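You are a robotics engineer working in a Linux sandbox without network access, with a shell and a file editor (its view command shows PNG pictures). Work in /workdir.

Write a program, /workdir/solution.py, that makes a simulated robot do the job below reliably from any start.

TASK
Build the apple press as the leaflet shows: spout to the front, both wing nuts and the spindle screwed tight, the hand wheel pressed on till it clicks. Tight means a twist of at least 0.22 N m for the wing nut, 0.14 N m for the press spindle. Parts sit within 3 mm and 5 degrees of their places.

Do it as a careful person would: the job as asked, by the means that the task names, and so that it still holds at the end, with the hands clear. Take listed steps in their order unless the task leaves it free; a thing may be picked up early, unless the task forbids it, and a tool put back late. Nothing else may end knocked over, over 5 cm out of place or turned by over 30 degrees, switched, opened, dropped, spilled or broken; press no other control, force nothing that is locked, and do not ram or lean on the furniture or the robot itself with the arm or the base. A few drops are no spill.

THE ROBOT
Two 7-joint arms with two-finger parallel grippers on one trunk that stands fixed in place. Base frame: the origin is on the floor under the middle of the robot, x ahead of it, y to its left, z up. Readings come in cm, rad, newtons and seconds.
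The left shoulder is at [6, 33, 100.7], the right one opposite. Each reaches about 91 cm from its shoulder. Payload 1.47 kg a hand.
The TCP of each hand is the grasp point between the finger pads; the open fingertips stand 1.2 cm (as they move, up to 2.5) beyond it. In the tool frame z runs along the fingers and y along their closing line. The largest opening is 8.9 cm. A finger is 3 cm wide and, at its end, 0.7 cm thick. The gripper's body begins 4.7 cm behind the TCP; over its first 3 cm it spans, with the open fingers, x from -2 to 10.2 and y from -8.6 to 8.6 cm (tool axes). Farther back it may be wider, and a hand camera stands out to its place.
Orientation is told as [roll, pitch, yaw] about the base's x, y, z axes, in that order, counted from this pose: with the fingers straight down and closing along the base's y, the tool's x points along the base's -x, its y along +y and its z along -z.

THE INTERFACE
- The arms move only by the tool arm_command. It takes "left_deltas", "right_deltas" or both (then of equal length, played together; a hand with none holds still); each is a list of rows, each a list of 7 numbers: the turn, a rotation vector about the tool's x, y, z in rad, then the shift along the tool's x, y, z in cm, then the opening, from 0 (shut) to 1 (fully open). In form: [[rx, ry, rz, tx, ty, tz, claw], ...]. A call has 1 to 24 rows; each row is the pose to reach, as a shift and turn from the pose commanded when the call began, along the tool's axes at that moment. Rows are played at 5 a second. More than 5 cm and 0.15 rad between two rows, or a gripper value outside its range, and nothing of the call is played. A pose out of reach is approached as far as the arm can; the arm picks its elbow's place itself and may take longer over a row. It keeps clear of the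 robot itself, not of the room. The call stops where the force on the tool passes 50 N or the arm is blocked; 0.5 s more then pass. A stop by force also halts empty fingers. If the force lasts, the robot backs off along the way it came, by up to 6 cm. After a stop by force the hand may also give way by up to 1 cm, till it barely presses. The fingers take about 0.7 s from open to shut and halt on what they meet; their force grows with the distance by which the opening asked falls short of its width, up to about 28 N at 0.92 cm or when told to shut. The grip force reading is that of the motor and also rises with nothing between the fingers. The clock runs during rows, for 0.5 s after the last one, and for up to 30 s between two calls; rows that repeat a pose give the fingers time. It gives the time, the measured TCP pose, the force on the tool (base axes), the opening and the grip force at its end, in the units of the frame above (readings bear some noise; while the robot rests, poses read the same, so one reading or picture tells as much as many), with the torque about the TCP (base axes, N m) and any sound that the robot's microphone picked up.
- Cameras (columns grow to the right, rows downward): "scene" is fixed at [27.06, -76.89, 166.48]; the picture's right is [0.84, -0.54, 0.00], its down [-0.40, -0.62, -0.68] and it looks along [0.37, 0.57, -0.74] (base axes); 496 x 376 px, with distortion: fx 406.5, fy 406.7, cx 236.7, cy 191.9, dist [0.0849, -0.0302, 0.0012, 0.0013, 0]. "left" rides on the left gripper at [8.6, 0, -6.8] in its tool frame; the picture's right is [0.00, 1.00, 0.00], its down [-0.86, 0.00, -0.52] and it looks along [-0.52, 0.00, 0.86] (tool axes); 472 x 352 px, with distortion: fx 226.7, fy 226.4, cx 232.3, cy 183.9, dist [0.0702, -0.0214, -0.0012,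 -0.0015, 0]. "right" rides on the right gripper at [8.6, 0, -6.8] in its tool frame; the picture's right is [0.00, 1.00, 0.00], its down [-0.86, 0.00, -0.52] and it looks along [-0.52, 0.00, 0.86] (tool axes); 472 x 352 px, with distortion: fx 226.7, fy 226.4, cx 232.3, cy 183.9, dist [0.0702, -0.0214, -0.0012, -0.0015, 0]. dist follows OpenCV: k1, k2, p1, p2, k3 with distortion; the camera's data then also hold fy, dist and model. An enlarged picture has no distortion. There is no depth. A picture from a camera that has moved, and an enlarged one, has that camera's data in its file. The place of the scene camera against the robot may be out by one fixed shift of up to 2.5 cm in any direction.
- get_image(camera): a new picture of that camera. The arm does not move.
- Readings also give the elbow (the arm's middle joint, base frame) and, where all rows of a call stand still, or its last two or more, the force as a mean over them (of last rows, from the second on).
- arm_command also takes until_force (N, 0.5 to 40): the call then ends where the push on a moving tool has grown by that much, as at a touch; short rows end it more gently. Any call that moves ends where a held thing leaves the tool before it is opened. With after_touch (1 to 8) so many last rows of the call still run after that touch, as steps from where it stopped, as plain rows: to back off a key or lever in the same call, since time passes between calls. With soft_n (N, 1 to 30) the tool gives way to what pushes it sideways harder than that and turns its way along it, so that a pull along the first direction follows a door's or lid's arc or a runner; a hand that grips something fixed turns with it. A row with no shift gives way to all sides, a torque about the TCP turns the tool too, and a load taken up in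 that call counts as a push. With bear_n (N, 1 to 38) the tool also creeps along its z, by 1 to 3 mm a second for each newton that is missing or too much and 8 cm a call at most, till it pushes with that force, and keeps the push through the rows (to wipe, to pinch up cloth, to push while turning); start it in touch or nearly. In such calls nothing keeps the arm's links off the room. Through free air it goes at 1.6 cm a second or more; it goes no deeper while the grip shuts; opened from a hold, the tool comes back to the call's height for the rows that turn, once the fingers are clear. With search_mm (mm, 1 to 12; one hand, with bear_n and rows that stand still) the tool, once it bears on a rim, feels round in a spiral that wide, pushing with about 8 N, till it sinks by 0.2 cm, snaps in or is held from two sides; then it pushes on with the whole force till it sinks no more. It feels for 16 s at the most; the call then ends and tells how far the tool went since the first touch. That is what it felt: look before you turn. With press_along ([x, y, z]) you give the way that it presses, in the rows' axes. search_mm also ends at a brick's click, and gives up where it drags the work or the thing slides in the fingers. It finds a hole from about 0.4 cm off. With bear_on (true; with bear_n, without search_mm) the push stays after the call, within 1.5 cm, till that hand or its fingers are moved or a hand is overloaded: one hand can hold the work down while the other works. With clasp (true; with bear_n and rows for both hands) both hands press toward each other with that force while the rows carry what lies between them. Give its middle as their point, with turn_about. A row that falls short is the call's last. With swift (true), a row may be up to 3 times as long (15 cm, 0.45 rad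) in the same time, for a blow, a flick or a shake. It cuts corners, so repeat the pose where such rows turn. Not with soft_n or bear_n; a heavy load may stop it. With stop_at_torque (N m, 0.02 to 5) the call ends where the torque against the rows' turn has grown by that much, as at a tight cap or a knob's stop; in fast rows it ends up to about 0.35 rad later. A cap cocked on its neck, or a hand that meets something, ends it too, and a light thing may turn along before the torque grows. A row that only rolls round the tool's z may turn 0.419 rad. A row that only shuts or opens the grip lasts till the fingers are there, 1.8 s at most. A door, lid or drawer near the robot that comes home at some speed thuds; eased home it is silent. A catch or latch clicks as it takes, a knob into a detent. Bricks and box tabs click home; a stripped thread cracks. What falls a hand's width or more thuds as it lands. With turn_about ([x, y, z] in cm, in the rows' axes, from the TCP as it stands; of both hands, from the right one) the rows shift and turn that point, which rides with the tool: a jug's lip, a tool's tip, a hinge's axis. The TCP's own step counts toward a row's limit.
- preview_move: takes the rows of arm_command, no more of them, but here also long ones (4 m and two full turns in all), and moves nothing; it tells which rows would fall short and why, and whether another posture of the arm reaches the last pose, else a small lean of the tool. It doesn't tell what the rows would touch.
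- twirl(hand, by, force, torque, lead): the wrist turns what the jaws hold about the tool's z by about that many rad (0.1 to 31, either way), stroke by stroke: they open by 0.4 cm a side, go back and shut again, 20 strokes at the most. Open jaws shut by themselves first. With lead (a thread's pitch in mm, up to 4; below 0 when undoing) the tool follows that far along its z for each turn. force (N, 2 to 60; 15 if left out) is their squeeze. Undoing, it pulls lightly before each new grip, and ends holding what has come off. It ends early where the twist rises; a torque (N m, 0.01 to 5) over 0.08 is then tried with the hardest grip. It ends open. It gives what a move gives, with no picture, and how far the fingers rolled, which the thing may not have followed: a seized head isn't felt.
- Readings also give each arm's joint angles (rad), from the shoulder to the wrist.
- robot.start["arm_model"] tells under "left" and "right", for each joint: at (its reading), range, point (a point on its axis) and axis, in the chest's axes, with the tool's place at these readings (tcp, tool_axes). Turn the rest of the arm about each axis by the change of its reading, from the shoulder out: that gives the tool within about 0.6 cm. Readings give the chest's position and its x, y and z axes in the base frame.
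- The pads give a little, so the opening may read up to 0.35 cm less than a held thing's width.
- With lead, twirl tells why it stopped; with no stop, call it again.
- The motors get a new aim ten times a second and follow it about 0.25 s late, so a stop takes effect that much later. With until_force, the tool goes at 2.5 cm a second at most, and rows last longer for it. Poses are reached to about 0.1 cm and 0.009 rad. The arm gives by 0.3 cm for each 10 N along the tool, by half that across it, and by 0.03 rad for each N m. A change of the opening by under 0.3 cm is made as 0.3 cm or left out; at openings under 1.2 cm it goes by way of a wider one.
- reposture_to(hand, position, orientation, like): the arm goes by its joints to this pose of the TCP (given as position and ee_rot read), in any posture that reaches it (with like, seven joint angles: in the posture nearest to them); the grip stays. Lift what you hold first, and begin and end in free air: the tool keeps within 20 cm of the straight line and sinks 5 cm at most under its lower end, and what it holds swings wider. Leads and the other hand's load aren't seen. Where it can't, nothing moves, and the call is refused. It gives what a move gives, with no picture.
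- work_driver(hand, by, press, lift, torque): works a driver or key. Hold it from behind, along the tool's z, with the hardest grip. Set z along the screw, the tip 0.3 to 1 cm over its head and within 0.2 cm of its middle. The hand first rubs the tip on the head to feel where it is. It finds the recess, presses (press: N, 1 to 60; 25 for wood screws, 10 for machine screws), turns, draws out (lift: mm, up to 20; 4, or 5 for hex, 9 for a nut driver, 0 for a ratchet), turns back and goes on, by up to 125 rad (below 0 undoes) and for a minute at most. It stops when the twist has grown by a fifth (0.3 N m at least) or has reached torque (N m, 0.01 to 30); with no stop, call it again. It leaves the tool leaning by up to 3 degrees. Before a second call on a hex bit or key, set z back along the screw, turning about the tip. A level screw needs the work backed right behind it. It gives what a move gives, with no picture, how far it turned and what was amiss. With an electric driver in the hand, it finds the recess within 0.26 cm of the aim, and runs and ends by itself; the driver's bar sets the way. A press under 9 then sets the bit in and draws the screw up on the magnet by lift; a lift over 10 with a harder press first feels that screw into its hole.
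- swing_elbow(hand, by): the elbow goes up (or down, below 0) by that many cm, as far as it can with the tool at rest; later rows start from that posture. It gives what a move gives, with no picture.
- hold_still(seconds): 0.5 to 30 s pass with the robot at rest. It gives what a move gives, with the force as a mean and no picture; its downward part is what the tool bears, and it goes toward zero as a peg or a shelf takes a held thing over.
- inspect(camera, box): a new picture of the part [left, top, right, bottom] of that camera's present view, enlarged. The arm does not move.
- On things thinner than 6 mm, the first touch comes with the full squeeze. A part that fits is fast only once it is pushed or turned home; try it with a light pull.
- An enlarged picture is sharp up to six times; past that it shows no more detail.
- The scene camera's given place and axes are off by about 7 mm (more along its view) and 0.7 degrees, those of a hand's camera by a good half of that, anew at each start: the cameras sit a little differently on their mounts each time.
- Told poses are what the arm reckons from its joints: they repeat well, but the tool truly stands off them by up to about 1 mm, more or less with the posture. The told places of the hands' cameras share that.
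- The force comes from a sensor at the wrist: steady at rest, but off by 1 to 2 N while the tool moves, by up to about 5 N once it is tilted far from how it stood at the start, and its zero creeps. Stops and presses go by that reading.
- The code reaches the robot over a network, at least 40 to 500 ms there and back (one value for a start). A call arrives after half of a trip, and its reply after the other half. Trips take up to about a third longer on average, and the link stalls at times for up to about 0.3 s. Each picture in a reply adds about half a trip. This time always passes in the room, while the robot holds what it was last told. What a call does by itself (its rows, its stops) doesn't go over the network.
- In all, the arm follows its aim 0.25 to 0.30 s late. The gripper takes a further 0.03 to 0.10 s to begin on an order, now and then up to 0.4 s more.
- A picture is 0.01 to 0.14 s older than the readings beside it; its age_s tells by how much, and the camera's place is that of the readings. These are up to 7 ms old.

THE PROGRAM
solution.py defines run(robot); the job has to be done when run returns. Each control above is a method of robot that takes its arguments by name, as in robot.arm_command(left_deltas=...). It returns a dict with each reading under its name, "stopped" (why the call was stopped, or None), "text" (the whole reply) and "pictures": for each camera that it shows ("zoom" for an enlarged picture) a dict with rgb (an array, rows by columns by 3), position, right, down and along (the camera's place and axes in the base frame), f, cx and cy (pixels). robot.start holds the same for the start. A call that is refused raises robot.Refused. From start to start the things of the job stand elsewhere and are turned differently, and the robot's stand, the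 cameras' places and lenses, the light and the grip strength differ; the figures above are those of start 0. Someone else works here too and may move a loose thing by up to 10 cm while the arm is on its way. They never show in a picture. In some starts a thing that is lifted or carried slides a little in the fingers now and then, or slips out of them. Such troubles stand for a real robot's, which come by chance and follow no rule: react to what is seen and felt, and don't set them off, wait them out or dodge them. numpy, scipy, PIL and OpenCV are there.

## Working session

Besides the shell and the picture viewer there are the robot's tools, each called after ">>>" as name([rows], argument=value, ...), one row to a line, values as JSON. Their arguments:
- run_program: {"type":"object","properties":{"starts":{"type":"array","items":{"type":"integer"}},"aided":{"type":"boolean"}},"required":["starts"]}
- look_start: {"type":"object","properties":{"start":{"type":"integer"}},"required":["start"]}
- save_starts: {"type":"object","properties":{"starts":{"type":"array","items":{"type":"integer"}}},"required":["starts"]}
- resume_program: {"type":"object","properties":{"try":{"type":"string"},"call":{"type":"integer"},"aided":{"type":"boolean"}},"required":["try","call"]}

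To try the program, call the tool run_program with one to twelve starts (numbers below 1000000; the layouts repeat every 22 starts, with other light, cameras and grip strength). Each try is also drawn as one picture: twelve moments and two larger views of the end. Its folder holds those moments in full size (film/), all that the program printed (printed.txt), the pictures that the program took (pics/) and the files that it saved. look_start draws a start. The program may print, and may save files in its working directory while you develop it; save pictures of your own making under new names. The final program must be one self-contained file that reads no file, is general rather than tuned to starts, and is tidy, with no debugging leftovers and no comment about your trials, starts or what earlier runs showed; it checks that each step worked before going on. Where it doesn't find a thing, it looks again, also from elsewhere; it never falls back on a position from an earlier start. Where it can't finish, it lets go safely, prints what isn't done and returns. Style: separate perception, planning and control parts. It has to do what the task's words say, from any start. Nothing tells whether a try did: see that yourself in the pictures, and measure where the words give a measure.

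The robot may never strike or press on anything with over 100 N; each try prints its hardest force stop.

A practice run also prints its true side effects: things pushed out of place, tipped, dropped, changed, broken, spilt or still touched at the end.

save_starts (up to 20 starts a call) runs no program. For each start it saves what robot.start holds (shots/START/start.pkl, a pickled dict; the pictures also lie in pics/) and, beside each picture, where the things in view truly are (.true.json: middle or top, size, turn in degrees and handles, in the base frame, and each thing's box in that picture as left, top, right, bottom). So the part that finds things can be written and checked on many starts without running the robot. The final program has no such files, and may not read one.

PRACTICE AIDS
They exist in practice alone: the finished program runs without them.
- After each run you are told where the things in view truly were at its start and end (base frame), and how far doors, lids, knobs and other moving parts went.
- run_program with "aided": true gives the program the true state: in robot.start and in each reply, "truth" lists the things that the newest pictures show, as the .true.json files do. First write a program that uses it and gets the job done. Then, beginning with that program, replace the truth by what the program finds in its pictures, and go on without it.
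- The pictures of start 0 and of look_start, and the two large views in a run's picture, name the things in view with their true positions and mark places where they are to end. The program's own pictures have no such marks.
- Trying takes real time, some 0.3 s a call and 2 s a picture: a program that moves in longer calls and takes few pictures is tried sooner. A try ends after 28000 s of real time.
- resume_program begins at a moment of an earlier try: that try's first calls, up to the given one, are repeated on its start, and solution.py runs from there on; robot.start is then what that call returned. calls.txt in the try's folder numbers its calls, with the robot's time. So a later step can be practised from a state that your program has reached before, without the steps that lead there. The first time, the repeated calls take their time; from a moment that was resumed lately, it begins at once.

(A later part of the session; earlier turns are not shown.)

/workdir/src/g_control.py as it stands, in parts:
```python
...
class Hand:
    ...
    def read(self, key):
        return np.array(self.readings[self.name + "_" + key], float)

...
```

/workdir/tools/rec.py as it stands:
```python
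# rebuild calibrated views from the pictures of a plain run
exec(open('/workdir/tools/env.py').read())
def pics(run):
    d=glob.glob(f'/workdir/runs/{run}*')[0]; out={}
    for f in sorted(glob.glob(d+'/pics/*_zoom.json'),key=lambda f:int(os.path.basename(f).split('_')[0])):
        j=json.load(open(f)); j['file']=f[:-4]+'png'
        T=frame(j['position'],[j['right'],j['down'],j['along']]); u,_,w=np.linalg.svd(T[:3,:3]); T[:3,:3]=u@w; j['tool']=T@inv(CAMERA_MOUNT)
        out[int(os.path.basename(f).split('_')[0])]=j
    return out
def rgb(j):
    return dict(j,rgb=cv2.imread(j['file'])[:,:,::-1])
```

>>> run_program(starts=[15,16,17])

```text
start 15: the program ran to its end; ended at 2170 s after 706 calls; force stops 0; side effects: none; picture: runs/059_start15/film.png
truly, at the start (base frame, cm): apple press base middle [72.7, -11.8, 82.9], turned -90.0 degrees; juice pan middle [77.6, 11.7, 75.2], turned -95.0 degrees; basket disc middle [84.6, -35.0, 75.6], turned -88.0 degrees; basket stave middle [55.2, 29.6, 78.3], turned -93.0 degrees; basket stave middle [55.0, 25.0, 78.3], turned -93.0 degrees; basket stave middle [54.7, 20.4, 78.3], turned -93.0 degrees; basket stave middle [54.5, 15.8, 78.3], turned -93.0 degrees; basket stave middle [61.6, 29.2, 78.3], turned -93.0 degrees; basket stave middle [61.3, 24.7, 78.3], turned -93.0 degrees; basket stave middle [61.1, 20.1, 78.3], turned -93.0 degrees; basket stave middle [60.9, 15.5, 78.3], turned -93.0 degrees; basket hoop middle [87.7, -58.4, 74.8], turned -162.0 degrees; pressing plate middle [73.9, 38.5, 77.1], turned 121.0 degrees; cross beam middle [56.7, -6.6, 75.6], turned -100.0 degrees; brass spacer middle [68.2, -43.9, 76.0], turned -100.0 degrees; brass spacer middle [62.9, -29.3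, 76.0], turned 41.0 degrees
truly, at the end (base frame, cm): apple press base middle [64.7, -11.7, 82.9], turned -81.0 degrees; juice pan middle [63.1, -12.0, 76.5], turned -81.0 degrees; basket disc middle [64.7, -11.7, 77.3], turned -81.0 degrees; basket stave middle [59.8, -12.4, 80.0], turned 99.0 degrees; basket stave middle [68.6, -14.6, 80.0], turned -126.0 degrees; basket stave middle [60.7, -8.8, 80.0], turned -126.0 degrees; basket stave middle [67.6, -7.8, 80.0], turned 144.0 degrees; basket stave middle [69.5, -10.9, 80.0], turned -82.0 degrees; basket stave middle [61.7, -15.6, 80.0], turned 144.0 degrees; basket stave middle [65.4, -16.5, 80.0], turned -172.0 degrees; basket stave middle [63.9, -6.8, 80.0], turned -171.0 degrees; basket hoop middle [64.6, -11.7, 83.2], turned 99.0 degrees; pressing plate middle [64.7, -11.7, 82.0], turned 84.0 degrees; cross beam middle [64.7, -11.7, 89.1], turned -81.0 degrees; brass spacer middle [66.3, -22.3, 85.5], turned -75.0 degrees; brass spacer middle [63.1, -1.1, 85.5], turned 62.0 degrees
The press is built.

start 16: the program ran to its end; ended at 2973 s after 1042 calls; force stops 0; side effects: none; picture: runs/059_start16/film.png
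truly, at the start (base frame, cm): apple press base middle [72.1, -11.3, 82.9], turned -94.0 degrees; juice pan middle [77.4, 18.3, 75.2], turned -94.0 degrees; basket disc middle [82.5, -33.1, 75.6], turned -3.0 degrees; basket stave middle [54.5, 22.0, 78.3], turned -80.0 degrees; basket stave middle [55.3, 17.5, 78.3], turned -80.0 degrees; basket stave middle [56.1, 13.0, 78.3], turned -80.0 degrees; basket stave middle [57.0, 8.5, 78.3], turned -80.0 degrees; basket stave middle [60.8, 23.2, 78.3], turned -80.0 degrees; basket stave middle [61.6, 18.6, 78.3], turned -80.0 degrees; basket stave middle [62.4, 14.1, 78.3], turned -80.0 degrees; basket stave middle [63.3, 9.6, 78.3], turned -80.0 degrees; basket hoop middle [74.1, -50.7, 74.8], turned -81.0 degrees; pressing plate middle [58.2, 38.2, 77.1], turned -5.0 degrees; cross beam middle [56.0, -9.7, 75.6], turned -88.0 degrees; brass spacer middle [93.0, -42.0, 76.0], turned 122.0 degrees; brass spacer middle [70.9, -34.9, 76.0], turned -99.0 degrees
truly, at the end (base frame, cm): apple press base middle [64.1, -12.0, 82.9], turned -84.0 degrees; juice pan middle [62.8, -12.3, 76.5], turned -83.0 degrees; basket disc middle [64.5, -12.1, 77.3], turned 7.0 degrees; basket stave middle [72.1, 20.1, 77.8], turned -9.0 degrees; basket stave middle [59.5, 3.1, 76.0], turned 146.0 degrees; basket stave middle [65.1, -17.0, 80.0], turned -173.0 degrees; basket stave middle [63.9, -7.2, 80.0], turned -173.0 degrees; basket stave middle [71.5, 12.1, 74.4], turned -4.0 degrees; basket stave middle [73.8, 2.8, 75.0], turned 6.0 degrees; basket stave middle [61.5, -9.4, 78.6], turned -132.0 degrees; basket stave middle [67.5, -8.2, 80.0], turned -38.0 degrees; basket hoop middle [74.1, -50.7, 74.8], turned -81.0 degrees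; pressing plate middle [58.2, 38.2, 77.1], turned -5.0 degrees; cross beam middle [68.1, 44.0, 75.6], turned -30.0 degrees; brass spacer middle [93.0, -42.0, 76.0], turned 122.0 degrees; brass spacer middle [70.9, -34.9, 76.0], turned -99.0 degrees
juice pan: the pan slipped
stave 3: the stave slipped
stave 4: the stave slipped
stave 4: a stave is missing
stave 4: the left hand did not arrive: stopped in row 8 (left hand): the force on the tool changed by as much as was asked; the commanded pose now lies on the row's line, as far along as the tool got
stave 4: a stave is missing
stave 4: the left hand did not arrive: stopped in row 9 (left hand): the force on the tool changed by as much as was asked; the commanded pose now lies on the row's line, as far along as the tool got
stave 4: the left hand did not arrive: stopped in row 11 (left hand): the force on the tool changed by as much as was asked; the commanded pose now lies on the row's line, as far along as the tool got
stave 4: the left hand did not arrive: stopped in row 12 (left hand): the force on the tool changed by as much as was asked; the commanded pose now lies on the row's line, as far along as the tool got
stave 4: the left hand did not arrive: stopped in row 9 (left hand): the force on the tool changed by as much as was asked; the commanded pose now lies on the row's line, as far along as the tool got
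stave 4: the left hand did not arrive: stopped in row 13 (left hand): the force on the tool changed by as much as was asked; the commanded pose now lies on the row's line, as far along as the tool got
stave 4: the left hand did not arrive: stopped in row 13 (left hand): the force on the tool changed by as much as was asked; the commanded pose now lies on the row's line, as far along as the tool got
Not done: stave 4, stave 5, stave 6, stave 7, stave 8, basket hoop, pressing plate, first spacer, second spacer, cross beam, first wing nut, second wing nut, spindle, hand wheel

start 17: the program ran to its end; ended at 2692 s after 886 calls; force stops 0; side effects: none; picture: runs/059_start17/film.png
truly, at the start (base frame, cm): apple press base middle [74.2, -11.3, 82.9], turned -173.0 degrees; juice pan middle [77.7, 17.2, 75.2], turned -93.0 degrees; basket disc middle [80.7, -35.0, 75.6], turned -82.0 degrees; basket stave middle [54.5, 25.0, 78.3], turned -79.0 degrees; basket stave middle [55.4, 20.5, 78.3], turned -79.0 degrees; basket stave middle [56.3, 16.0, 78.3], turned -79.0 degrees; basket stave middle [57.1, 11.5, 78.3], turned -79.0 degrees; basket stave middle [60.8, 26.2, 78.3], turned -79.0 degrees; basket stave middle [61.6, 21.7, 78.3], turned -79.0 degrees; basket stave middle [62.5, 17.2, 78.3], turned -79.0 degrees; basket stave middle [63.4, 12.7, 78.3], turned -79.0 degrees; basket hoop middle [86.6, -55.9, 74.8], turned -135.0 degrees; pressing plate middle [75.2, 35.0, 77.1], turned -25.0 degrees; cross beam middle [56.3, -8.1, 75.6], turned -92.0 degrees; brass spacer middle [65.9, -26.5, 76.0], turned 23.0 degrees; brass spacer middle [72.9, -46.4, 76.0], turned 126.0 degrees
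truly, at the end (base frame, cm): apple press base middle [63.5, -9.5, 82.9], turned 121.0 degrees; juice pan middle [64.8, -8.6, 76.5], turned 120.0 degrees; basket disc middle [63.4, -9.5, 77.3], turned -60.0 degrees; basket stave middle [67.6, -7.0, 80.0], turned 120.0 degrees; basket stave middle [68.1, -10.7, 80.0], turned -105.0 degrees; basket stave middle [60.9, -5.2, 80.0], turned -149.0 degrees; basket stave middle [62.1, -14.2, 80.0], turned 165.0 degrees; basket stave middle [59.1, -11.9, 80.0], turned -60.0 degrees; basket stave middle [58.6, -8.3, 80.0], turned -105.0 degrees; basket stave middle [64.6, -4.7, 80.0], turned -15.0 degrees; basket stave middle [65.8, -13.7, 80.0], turned -150.0 degrees; basket hoop middle [63.4, -9.4, 83.2], turned -59.0 degrees; pressing plate middle [63.6, -9.4, 82.0], turned -55.0 degrees; cross beam middle [63.5, -9.4, 89.1], turned -59.0 degrees; brass spacer middle [58.0, -0.2, 85.5], turned 30.0 degrees; brass spacer middle [69.0, -18.7, 85.5], turned 160.0 degrees
stave 1: the stave slipped
first spacer: the spacer is not where it was
first wing nut: the nut slipped
spindle: the spindle slipped
The press is built.
```

View /workdir/runs/059_start16/film.png

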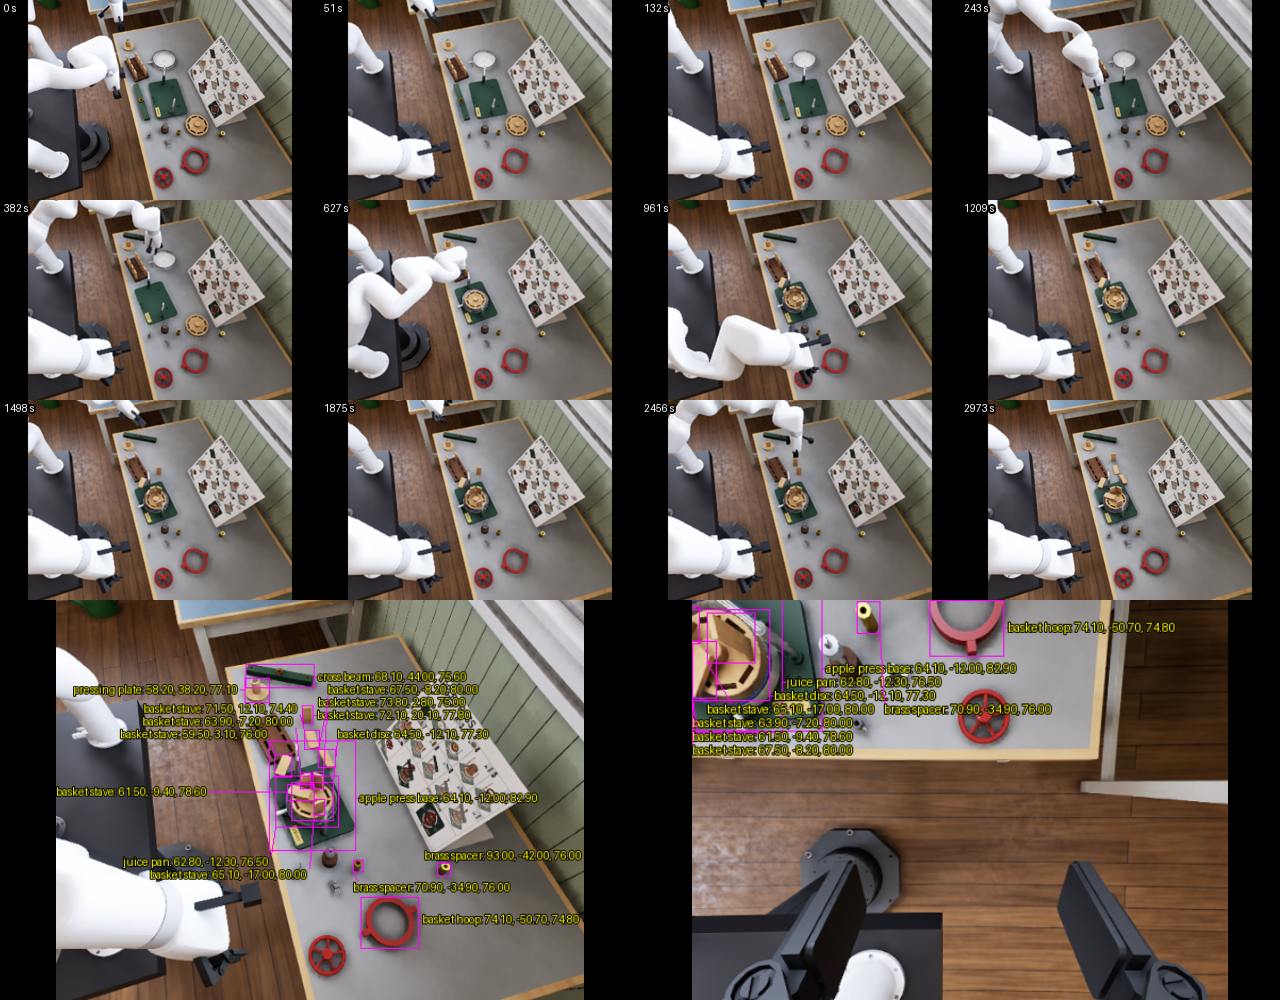

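View /workdir/runs/059_start17/film.png

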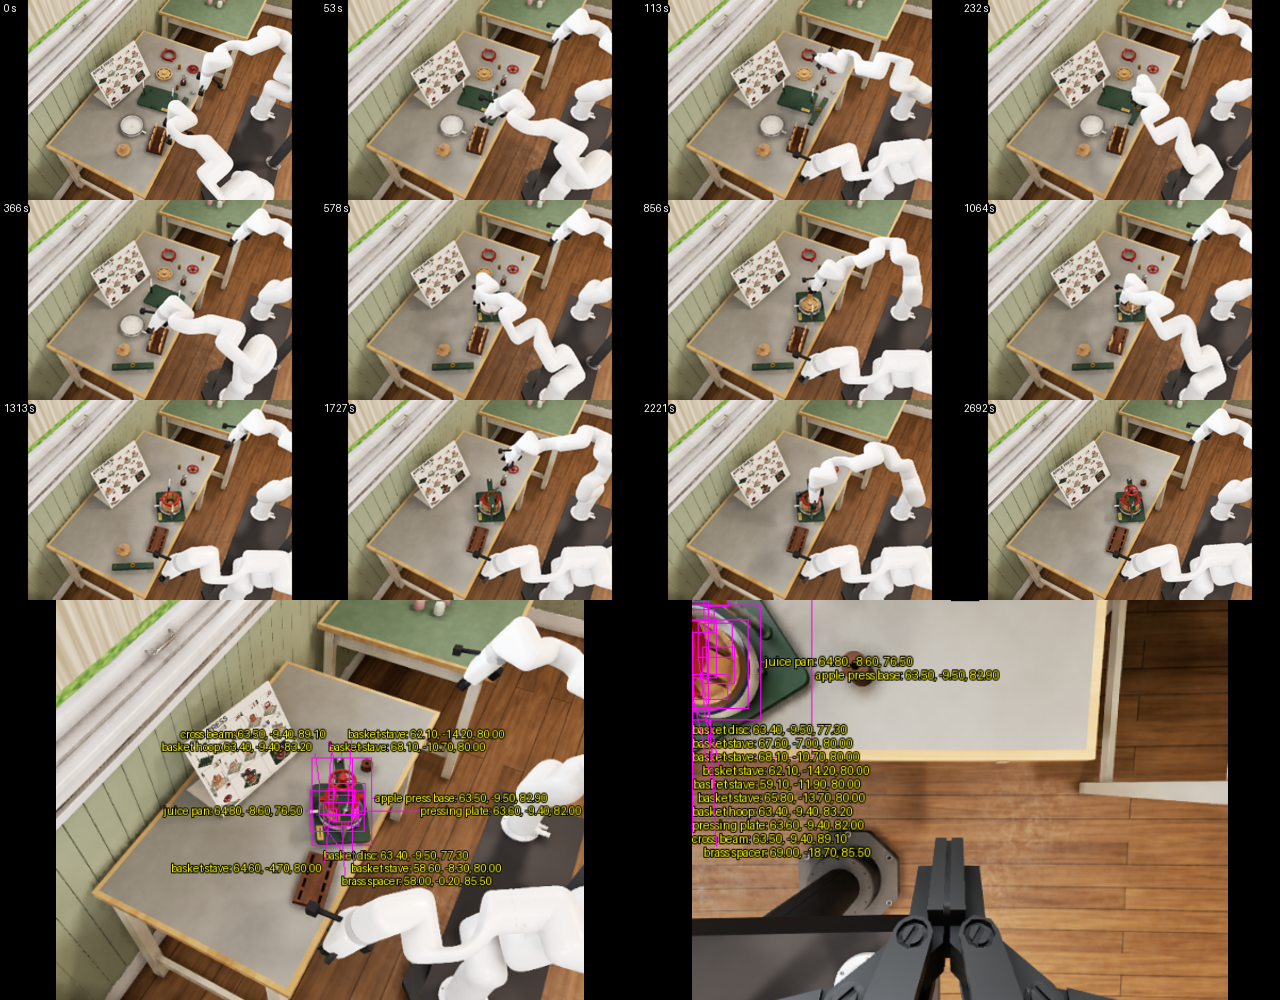

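```bash
cd /workdir; awk '{printf "%s:%s ", $1,substr($4,1,1)}' runs/059_start16/calls.txt | cut -c1-100; grep -n hold_still runs/059_start16/calls.txt | awk '{print $1}' | cut -d: -f1 | tr '\n' ' ' | cut -c1-900; python3 - <<'EOF'
exec(open('/workdir/tools/rec.py').read())
P=pics('059_start16'); ks=list(P)
calls=[int(l.split()[0]) for l in open('/workdir/runs/059_start16/calls.txt') if 'inspect' in l]
print(len(ks),len(calls))
print(' '.join('%d/%d'%(c,k) for c,k in zip(calls,ks) if 180<c<640 and P[k]['f'] not in (0,)))
EOF
```

```text
1:r 2:h 3:r 4:h 5:a 6:a 7:h 8:i 9:a 10:h 11:i 12:a 13:h 14:i 15:a 16:a 17:a 18:h 19:i 20:a 21:h 22:i
2 4 7 10 13 18 21 24 32 38 42 52 65 72 87 117 169 214 296 342 346 353 376 386 393 399 402 423 430 436 439 445 475 480 497 501 511 540 542 556 560 578 588 594 600 603 615 632 635 641 671 675 680 686 692 696 706 735 737 753 761 773 783 789 804 819 825 836 848 864 870 883 885 899 903 921 923 957 994 1011 1029 1031 1042 
319 319
186/222 190/226 195/232 200/238 201/239 206/244 215/254 218/257 227/267 230/270 235/275 239/279 240/280 245/286 248/289 252/293 257/299 261/303 262/304 267/309 270/313 275/318 279/322 280/323 285/329 288/332 293/337 299/343 301/346 306/351 312/358 317/363 321/367 322/368 327/374 333/380 338/385 347/395 349/397 356/404 358/407 361/410 365/414 366/415 367/416 369/418 370/419 371/420 377/426 378/427 379/428 381/430 382/431 383/432 387/437 388/438 389/439 394/444 396/446 403/454 405/456 407/458 409/460 411/462 413/465 415/467 417/469 419/471 425/477 426/478 427/479 431/483 432/484 433/485 440/493 441/494 442/495 446/499 447/500 448/501 450/503 451/504 452/505 455/508 457/510 459/513 461/515 463/517 465/519 469/523 471/525 481/536 483/538 485/540 488/543 489/544 490/545 492/547 493/548 494/549 502/557 503/558 504/559 506/562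 507/563 508/564 512/568 513/569 514/570 516/572 518/574 520/576 522/578 524/581 526/583 531/588 536/593 551/608 553/611 561/619 563/621 567/625 568/626 569/627 571/629 572/630 573/631 579/637 580/638 581/639 583/641 584/642 585/643 589/647 590/648 591/649 595/654 597/656 604/663 606/665 608/667 610/669 616/676 619/679 621/681 623/683 624/684 625/685 627/687 628/688 629/689 636/696 637/697 638/698
```

```bash
cd /workdir; ls; ls runs | tail -12; cat runs/059_start16/printed.txt; wc -l src/*
```

```text
__pycache__
build.sh
dev
exp
fl
lg
pics
res.sh
res10.sh
runs
shots
sm
solution.py
solution_034.py
solution_042.py
solution_056.py
solution_057.py
solution_059.py
src
src_bak025
start0
tb
tmp
tools
v
v_old
052_start53
053_start44
054_start44
055_start44
056_start12
056_start13
056_start14
057_start14
058_start14
059_start15
059_start16
059_start17
juice pan: the pan slipped
stave 3: the stave slipped
stave 4: the stave slipped
stave 4: a stave is missing
stave 4: the left hand did not arrive: stopped in row 8 (left hand): the force on the tool changed by as much as was asked; the commanded pose now lies on the row's line, as far along as the tool got
stave 4: a stave is missing
stave 4: the left hand did not arrive: stopped in row 9 (left hand): the force on the tool changed by as much as was asked; the commanded pose now lies on the row's line, as far along as the tool got
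stave 4: the left hand did not arrive: stopped in row 11 (left hand): the force on the tool changed by as much as was asked; the commanded pose now lies on the row's line, as far along as the tool got
stave 4: the left hand did not arrive: stopped in row 12 (left hand): the force on the tool changed by as much as was asked; the commanded pose now lies on the row's line, as far along as the tool got
stave 4: the left hand did not arrive: stopped in row 9 (left hand): the force on the tool changed by as much as was asked; the commanded pose now lies on the row's line, as far along as the tool got
stave 4: the left hand did not arrive: stopped in row 13 (left hand): the force on the tool changed by as much as was asked; the commanded pose now lies on the row's line, as far along as the tool got
stave 4: the left hand did not arrive: stopped in row 13 (left hand): the force on the tool changed by as much as was asked; the commanded pose now lies on the row's line, as far along as the tool got
Not done: stave 4, stave 5, stave 6, stave 7, stave 8, basket hoop, pressing plate, first spacer, second spacer, cross beam, first wing nut, second wing nut, spindle, hand wheel
   257 src/a_geometry.py
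   252 src/b_parts.py
   295 src/c_fitting.py
   366 src/d_finding.py
   108 src/e_kinematics.py
   613 src/f_planning.py
   224 src/g_control.py
   242 src/h_lookout.py
   225 src/i_handling.py
   191 src/j_assembly.py
  2773 total
```

```bash
cd /workdir; cat src/j_assembly.py src/i_handling.py
```

```text
# ======================================================================================
# Control: the steps of the leaflet
# ======================================================================================

ATTEMPTS = 10
NUT_THREAD, SPINDLE_THREAD = Thread(1.25, 0.33, -1), Thread(1.75, 0.21, 0)
CONCENTRIC = ("pan", "disc", "hoop", "plate")
CLOSELY, WELL_ENOUGH = 0.14, 0.21


@dataclass(eq=False)
class Step:
    """A part goes to `place` in the frame of its host, over the length `entry`.

    A part that is fastened first rests higher by `travel`; it is then screwed down or, with no thread, pressed down.
    With `centring`, the step ends with a check that the round parts stand that near to the middle of the base.
    """
    title: str
    part: str
    host: str = None
    place: np.ndarray = None
    entry: float = 0.0
    travel: float = 0.0
    thread: Thread = None
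    centring: float = None


def leaflet():
    sides = {"first": -POST_X, "second": POST_X}
    yield Step("base within reach", "base")
    yield Step("juice pan", "pan", "base", shift(z=BASE_TOP), 1.3, centring=CLOSELY)
    yield Step("basket disc", "disc", "pan", shift(z=PAN_FLOOR), 1.2, centring=CLOSELY)
    for number, k in enumerate((2, 6, 1, 3, 5, 7, 0, 4), 1):
        yield Step("stave %d" % number, "stave", "disc", slot(k), DISC_FACE - SLOT_FLOOR,
                   centring=CLOSELY if number == 8 else None)
    yield Step("basket hoop", "hoop", "disc", shift(z=SLOT_FLOOR + STAVE_LENGTH - HOOP_RECESS), HOOP_RECESS, centring=CLOSELY)
    yield Step("pressing plate", "plate", "base", shift(z=BASE_TOP + PAN_FLOOR + DISC_TOP), 5.2, centring=CLOSELY)
    for side, x in sides.items():
        yield Step(side + " spacer", "spacer", "base", shift(x, 0, POST_TOP), ROD_TOP - POST_TOP)
    yield Step("cross beam", "beam", "base", shift(z=BEAM_LEVEL), ROD_TOP - BEAM_LEVEL)
    for side, x in sides.items():
        seat = BEAM_LEVEL + BEAM_TOP
        yield Step(side + " wing nut", "nut", "base", shift(x, 0, seat), NUT_SLIDE, ROD_TOP - NUT_SLIDE - seat, NUT_THREAD)
    yield Step("spindle", "spindle", "beam", shift(z=BUSH_TOP - THREAD_LENGTH), SPINDLE_SLIDE,
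               THREAD_LENGTH - SPINDLE_SLIDE, SPINDLE_THREAD, centring=WELL_ENOUGH)
    yield Step("hand wheel", "wheel", "spindle", shift(z=COLLAR_TOP), PIN_TOP - COLLAR_TOP - SNAP_DEPTH, SNAP_DEPTH)


def true_place(thing, scene):
    """The pose in which a round part stands in the middle of the base, and square to it if that shows.

    Once the staves are in, the disc can only be moved with the pan, so the two share what they are apart.
    """
    base = scene.one("base")
    place = shift(*base.pose[:2, 3], thing.pose[2, 3]) @ turn(z=yaw_of(base.pose if thing.kind.spins else thing.pose))
    if thing.kind.name == "pan" and scene.of("stave", True):
        disc = scene.one("disc")
        return blend(place, true_place(disc, scene) @ inv(disc.pose) @ thing.pose, 0.6)
    return place


def is_true(thing, place, tolerance):
    """Whether a round part, and the staves if it carries them, stand near enough to their places."""
    distance, angle = gap(thing.pose, place)
    lever = SLOT_RADIUS if thing.kind.name in ("pan", "disc") else 0.0
    return distance < tolerance and angle < 3.5 * DEG and distance + lever * angle < tolerance + 0.06


class Assembly:
    """Works through the leaflet, and tries a step again when something has gone wrong."""

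    def __init__(self, robot):
        self.mover = Mover(robot)
        self.lookout = Lookout(self.mover)
        self.handler = Handler(self.mover, self.lookout)
        self.scene, self.planner = self.mover.scene, self.mover.planner
        self.steps, self.fitted, self.finished = list(leaflet()), {}, {}

    def undone(self):
        return [step for step in self.steps if self.finished.get(step) not in self.scene.things]

    def place_base(self):
        scene, planner, base = self.scene, self.planner, self.scene.one("base")
        walk = Walk(planner)
        way = walk.plan()
        keep_out = [(base.kind.shape, pose) for pose in way[::3] + way[-1:]]
        for thing in [t for t in scene.things if t is not base and t.kind.sites and walk.room(way, [t]).min() < 1.0]:
            self.handler.carry(thing, lambda: planner.move_aside(thing, keep_out))
        for _ in range(20):
            pull = walk.shortfall(base.pose) > 0 and walk.next_pull(base.pose, scene.things, (7, 5, 3, 1.5))
            if not pull:
                break
            self.handler.pull(base, walk.hold(*pull), pull[1])
        return base

    def fit_part(self, step):
        """Brings a part to where it rests before it is fastened, and checks that it sits there."""
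        scene, host, place = self.scene, self.scene.one(step.host), shift(z=step.travel) @ step.place
        goal = Berth(host.pose @ place, step.entry, host)
        loose = scene.of(step.part, False)
        thing = self.planner.easiest([t for t in loose if t.host is host] or loose, goal)
        self.handler.bring(thing, goal)
        distance, angle = gap(thing.pose, host.pose @ place)
        if step.part not in CONCENTRIC and (distance > 0.25 or angle > 3.5 * DEG):
            raise Trouble("the %s sits askew" % step.part)
        return thing

    def true_up(self, tolerance):
        """Centres on the base the round parts, which have some play in their seats; the lowest comes first."""
        base, hidden = self.scene.one("base"), "plate" if self.scene.of("beam", True) else None
        things = [thing for name in CONCENTRIC if name != hidden for thing in self.scene.of(name, True)]
        for allowed in np.linspace(tolerance, WELL_ENOUGH, 6):
            self.lookout.compare(base, things)
            for thing in things:
                place = true_place(thing, self.scene)
                hold = not is_true(thing, place, allowed) and self.planner.holds(thing, Berth(thing.pose)).best()
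                if hold:
                    self.handler.nudge(thing, hold, place @ inv(thing.pose))
                    break
            else:
                return

    def work_on(self, step):
        scene = self.scene
        if self.fitted.get(step) not in scene.things:
            if not scene.of(step.part, False):
                self.lookout.find(KINDS[step.part])
            self.fitted[step] = self.fit_part(step) if step.host else self.place_base()
            self.fitted[step].placed = True
        thing = self.fitted[step]
        if step.thread:
            self.handler.run_down(thing, thing.host.pose @ step.place, step.thread)
            self.handler.tighten(thing, thing.host.pose @ step.place, step.thread)
        elif step.travel:
            self.handler.press(thing, thing.host.pose @ step.place)
        if step.centring:
            self.true_up(step.centring)
        self.finished[step] = thing

    def free_hands(self):
        """Sets down what is still held, and gives those things."""
        loads = [(hand, hand.load) for hand in self.mover.hands.values() if hand.load]
        for hand, _ in loads:
            self.handler.set_down(hand)
        return [load for _, load in loads]

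    def attempt(self, step, lost):
        """One attempt at a step; `lost` lists the things that have to be looked for first."""
        try:
            for thing in self.free_hands():
                lost[:] = [other for other in lost if other is not thing] + [thing]
            while lost:
                self.lookout.recover(lost.pop())
            self.work_on(step)
            self.planner.banned.clear()
        except Trouble as trouble:
            print("%s: %s" % (step.title, trouble))
            lost += [trouble.thing] if isinstance(trouble, Lost) else []

    def build(self):
        self.mover.unfold()
        self.lookout.get_bearings()
        self.go_on()

    def go_on(self):
        attempts, lost = collections.Counter(), []
        while (steps := self.undone()) and attempts[steps[0]] < ATTEMPTS:
            attempts[steps[0]] += 1
            self.attempt(steps[0], lost)

    def withdraw(self):
        """Lets go of everything and takes the hands out of the way."""
        with contextlib.suppress(Trouble):
            self.free_hands()
        for hand in self.mover.hands.values():
            with contextlib.suppress(Trouble):
                self.mover.rest(hand)


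def run(robot):
    assembly = Assembly(robot)
    try:
        assembly.build()
    except Trouble as trouble:
        print(trouble)
    finally:
        assembly.withdraw()
    undone = assembly.undone()
    print("Not done: " + ", ".join(step.title for step in undone) if undone else "The press is built.")


# ======================================================================================
# Control: taking parts up, putting them down, screwing and pressing
# ======================================================================================

TOUCH, BUMP, DRAG = 5.0, 8.0, 38.0
SEATED, MOST_GIVE = 0.4, 4.4


@dataclass(frozen=True)
class Thread:
    """The pitch (mm) of a screw, the torque (N m) with which it is tightened, and the number of the site for that."""
    pitch: float
    torque: float
    site: int


def between_pads(hand, thing, hold):
    """A thing's pose in the hand, once the jaws have pushed it to their middle."""
    grasp = inv(hand.pose) @ thing.pose
    return shift(y=-apply(grasp, hold.grip.site.at[:3, 3])[1]) @ grasp


class Handler:
    """Takes parts from berth to berth and fastens them, checking each stage by sight and touch."""

    def __init__(self, mover, lookout):
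        self.mover, self.lookout = mover, lookout
        self.scene, self.planner, self.hands = mover.scene, mover.planner, mover.hands

    def reach_for(self, thing, hold, spreads):
        """Brings an open hand round a thing, by a fresh look at it, and gives that hand."""
        hand, thing.pose = self.hands[hold.hand], hold.part
        with self.planner.on_trial(hold):
            self.mover.travel(hand, hold.standoff, hold.joints, hold.opening)
            if not self.lookout.sight(hand, thing, spreads):
                raise Lost(thing)
        thing.pose = nearest_twin(thing.kind, thing.pose, hold.part)
        tool = thing.pose @ hold.grip.tool
        if gap(tool, hold.tool)[0] > 0.8 or gap(tool, hold.tool)[1] > 6 * DEG:
            raise Trouble("the %s stands otherwise than was planned for" % thing.kind.name)
        tool = shift(z=-hold.grip.site.sink) @ tool
        hand.go(shift(*hold.away) @ tool)
        if hand.feel(tool, SLOW, BUMP) and hand.feel(tool, SLOW, BUMP):
            self.back_off(hand, thing, hold)
        return hand

    def back_off(self, hand, thing, hold):
        hand.open_to(hold.opening)
        hand.go(shift(*hold.away) @ thing.pose @ hold.grip.tool)
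        self.planner.ban(hold)
        raise Lost(thing, "could not be gripped")

    def grip(self, thing, hold, spreads=ON_LEVEL):
        hand = self.reach_for(thing, hold, spreads)
        hand.shut()
        width = hold.grip.site.width
        if abs(hand.width - width + 0.1) > min(0.4, 0.6 * width):
            self.back_off(hand, thing, hold)
        return hand

    def take(self, thing, move):
        hand = self.grip(thing, move.take)
        self.mover.sounds.clear()
        hand.load, hand.grasp, hand.span, thing.host = thing, between_pads(hand, thing, move.take), hand.width, None
        hand.go(shift(z=move.source.entry + HOVER) @ hand.aim, 2 * SLOW)
        self.lookout.check_grasp(hand)
        return hand

    def aim(self, hand, berth, pose, spreads):
        """Where the load has to go, by a fresh look at it and at what is to receive it."""
        self.lookout.check_grasp(hand)
        if berth.host is None:
            return pose
        before = berth.host.pose
        self.lookout.check_host(hand, berth.host, spreads)
        return berth.host.pose @ inv(before) @ pose

    def lower(self, hand, pose, entry):
        """Lowers the load to a pose till it bears, and gives by how much it stands proud."""
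        tool = pose @ inv(hand.grasp)
        hand.go(shift(z=entry + 0.4) @ tool, SLOW)
        heights = np.arange(entry + 0.4, -1.2, -CREEP)
        heights = heights[(heights > entry - 0.6) | (heights < 0.6) | (np.arange(len(heights)) % 3 == 0)]
        proud = np.inf
        for _ in range(4):
            hand.follow(shifted(tool, heights[heights < hand.aim[2, 3] - tool[2, 3], None] * UP), until_force=TOUCH)
            before, proud = proud, hand.load.pose[2, 3] - pose[2, 3]
            if proud < 0.12 or before - proud < 0.08:
                break
        return proud

    def insert(self, hand, berth, pose):
        """Lowers the load into a berth, feeling for the way in if need be. Gives the pose reached, or None."""
        for spreads in (NEAR_LEVEL, ON_LEVEL):
            pose = self.aim(hand, berth, pose, spreads)
            touch = self.lower(hand, pose, berth.entry)
            if touch < (SEATED if berth.host else HOVER):
                return pose
            if berth.host:
                hand.seek(BUMP, 3)
                proud = hand.load.pose[2, 3] - pose[2, 3]
                if proud < SEATED + np.clip(touch - berth.entry, 0, SEATED):
                    hand.feel(shift(z=proud) @ pose @ inv(hand.grasp), CREEP, 3.0)
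                    return pose
            hand.go(shift(z=pose[2, 3] + berth.entry + HOVER - hand.load.pose[2, 3]) @ hand.aim, SLOW)
        return None

    def let_go(self, hand, hold):
        hand.relax()
        hand.load = None
        hand.open_to(hold.opening)
        hand.go(shift(*hold.away) @ hand.aim, 2 * SLOW)

    def put(self, hand, hold, berth):
        """Leaves the load in a berth."""
        thing = hand.load
        self.mover.travel(hand, shift(z=berth.entry + HOVER) @ hold.part @ inv(hand.grasp), hold.joints)
        pose = self.insert(hand, berth, hold.part)
        if pose is None:
            self.planner.ban(hold)
            raise Lost(berth.host or thing, "did not take the " + thing.kind.name if berth.host else "found no footing")
        self.let_go(hand, hold)
        thing.pose, thing.host = pose @ inv(hold.part) @ berth.rest, berth.host
        if not (self.lookout.sight(hand, thing, AS_LEFT) or self.lookout.confirm(thing, AS_LEFT)):
            raise Lost(thing)

    def carry(self, thing, plan):
        """Makes the move that `plan` gives."""
        move = self.planner.routable(thing, plan)
        self.put(self.take(thing, move), move.leave, move.target)
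        return move

    def bring(self, thing, goal):
        """Brings a part to its goal, changing the grip on the way where that is needed."""
        for _ in range(4):
            if self.carry(thing, lambda: self.planner.next_move(thing, goal)).target is goal:
                return
        raise Trouble("the %s did not get to its place" % thing.kind.name)

    def nudge(self, thing, hold, change):
        """Slides a part a little on its seat, if it can be gripped."""
        pose = thing.pose
        with contextlib.suppress(Trouble):
            hand = self.grip(thing, hold)
            try:
                hand.go(change @ thing.pose @ inv(between_pads(hand, thing, hold)), CREEP)
                pose = change @ pose
            finally:
                self.let_go(hand, hold)
        thing.pose = nearest_twin(thing.kind, thing.pose, pose)
        self.scene.move(thing, pose)

    def set_down(self, hand):
        """Lays whatever the jaws still hold on a free part of the table, and opens them."""
        thing = hand.load
        hand.span = 0.0
        hand.call("hold_still", seconds=1.0)
        if hand.width > 0.15:
            self.mover.travel(hand, *self.planner.free_ground(hand.name, hand.pose, hand.balls, [thing]))
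            hand.feel(shift(z=-4 * HOVER) @ hand.aim, SLOW / 2, TOUCH)
            hand.relax()
        hand.load = None
        hand.open_to(hand.width + 2.4)

    def pull(self, base, hold, offset):
        """Drags the base by one of its posts; the aim runs ahead, as the arm gives under the load."""
        hand = self.grip(base, hold)
        start, way = hand.aim, unit(offset)
        for _ in range(4):
            missing = min(way @ (offset - (hand.pose - start)[:3, 3]), MOST_GIVE - gap(hand.aim, hand.pose)[0])
            if missing < 0.3 or hand.feel(shift(*missing * way) @ hand.aim, SLOW, DRAG):
                break
        moved = (hand.pose - start)[:3, 3] * (1, 1, 0)
        post = np.argmin(np.linalg.norm(posts_of(base.pose) - start[:3, 3], axis=1))
        base.pose = dragged(base.pose, post, moved)[-1]
        self.let_go(hand, hold)
        if not self.lookout.sight(hand, base, reach=1.5):
            raise Lost(base)

    def run_down(self, thing, seat, thread):
        """Turns a part that stands on its thread till it meets its seat."""
        hold = self.planner.turning_hold(thing, seat)
        hand = self.reach_for(thing, hold, ON_AXIS)
        for _ in range(8):
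            stopped = hand.twirl(4 * PI, thread.pitch)
            hand.open_to(hold.opening)
            gripped = hand.pose @ inv(hold.grip.tool)
            thing.pose = shift(*thing.pose[:2, 3], gripped[2, 3]) @ turn(z=yaw_of(gripped))
            if not self.lookout.sight(hand, thing, ON_AXIS) or stopped:
                break
            hand.go(nearest_twin(thing.kind, thing.pose, gripped) @ hold.grip.tool, SLOW)
        hand.go(shift(*hold.away) @ hand.aim, 2 * SLOW)
        if abs(thing.pose[2, 3] - seat[2, 3]) > SEATED:
            raise Trouble("the %s has not gone down to its seat" % thing.kind.name)
        thing.pose = shift(z=seat[2, 3] - thing.pose[2, 3]) @ thing.pose

    def tighten(self, thing, seat, thread):
        """Tightens a seated screw in a grip that can't slide round it."""
        hold = self.planner.turning_hold(thing, seat, thread.site)
        hand = self.grip(thing, hold, ON_AXIS)
        tight = hand.twist(thread.torque)
        self.let_go(hand, hold)
        if not (self.lookout.sight(hand, thing, ON_AXIS) and tight):
            raise Trouble("the %s is not tight" % thing.kind.name)
        thing.pose = shift(z=seat[2, 3] - thing.pose[2, 3]) @ thing.pose

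    def press(self, thing, seat):
        """Pushes a part home with the shut fingers, harder and harder till it is heard to snap on."""
        hold = self.planner.turning_hold(thing, seat)
        hand, top = self.hands[hold.hand], corners_of(thing)[:, 2].max()
        tool = shift(z=top + fingertip(0) - hold.tool[2, 3]) @ hold.tool
        self.mover.travel(hand, shift(z=HOVER) @ tool, hold.joints, 0)
        hand.open_to(0)
        hand.feel(shift(z=-HOVER) @ tool, SLOW / 2, TOUCH)
        for force in (20.0, 30.0, 40.0, None):
            if not self.mover.heard_snap():
                hand.relax()
                hand.follow(line(hand.aim, shift(z=-MOST_GIVE) @ hand.aim, 0.21), **({"until_force": force} if force else {}))
        hand.relax()
        hand.go(shift(z=3.0) @ tool, 2 * SLOW)
        if not self.mover.heard_snap():
            raise Trouble("the %s did not snap on" % thing.kind.name)
        thing.pose = shift(z=seat[2, 3] - thing.pose[2, 3]) @ thing.pose
```

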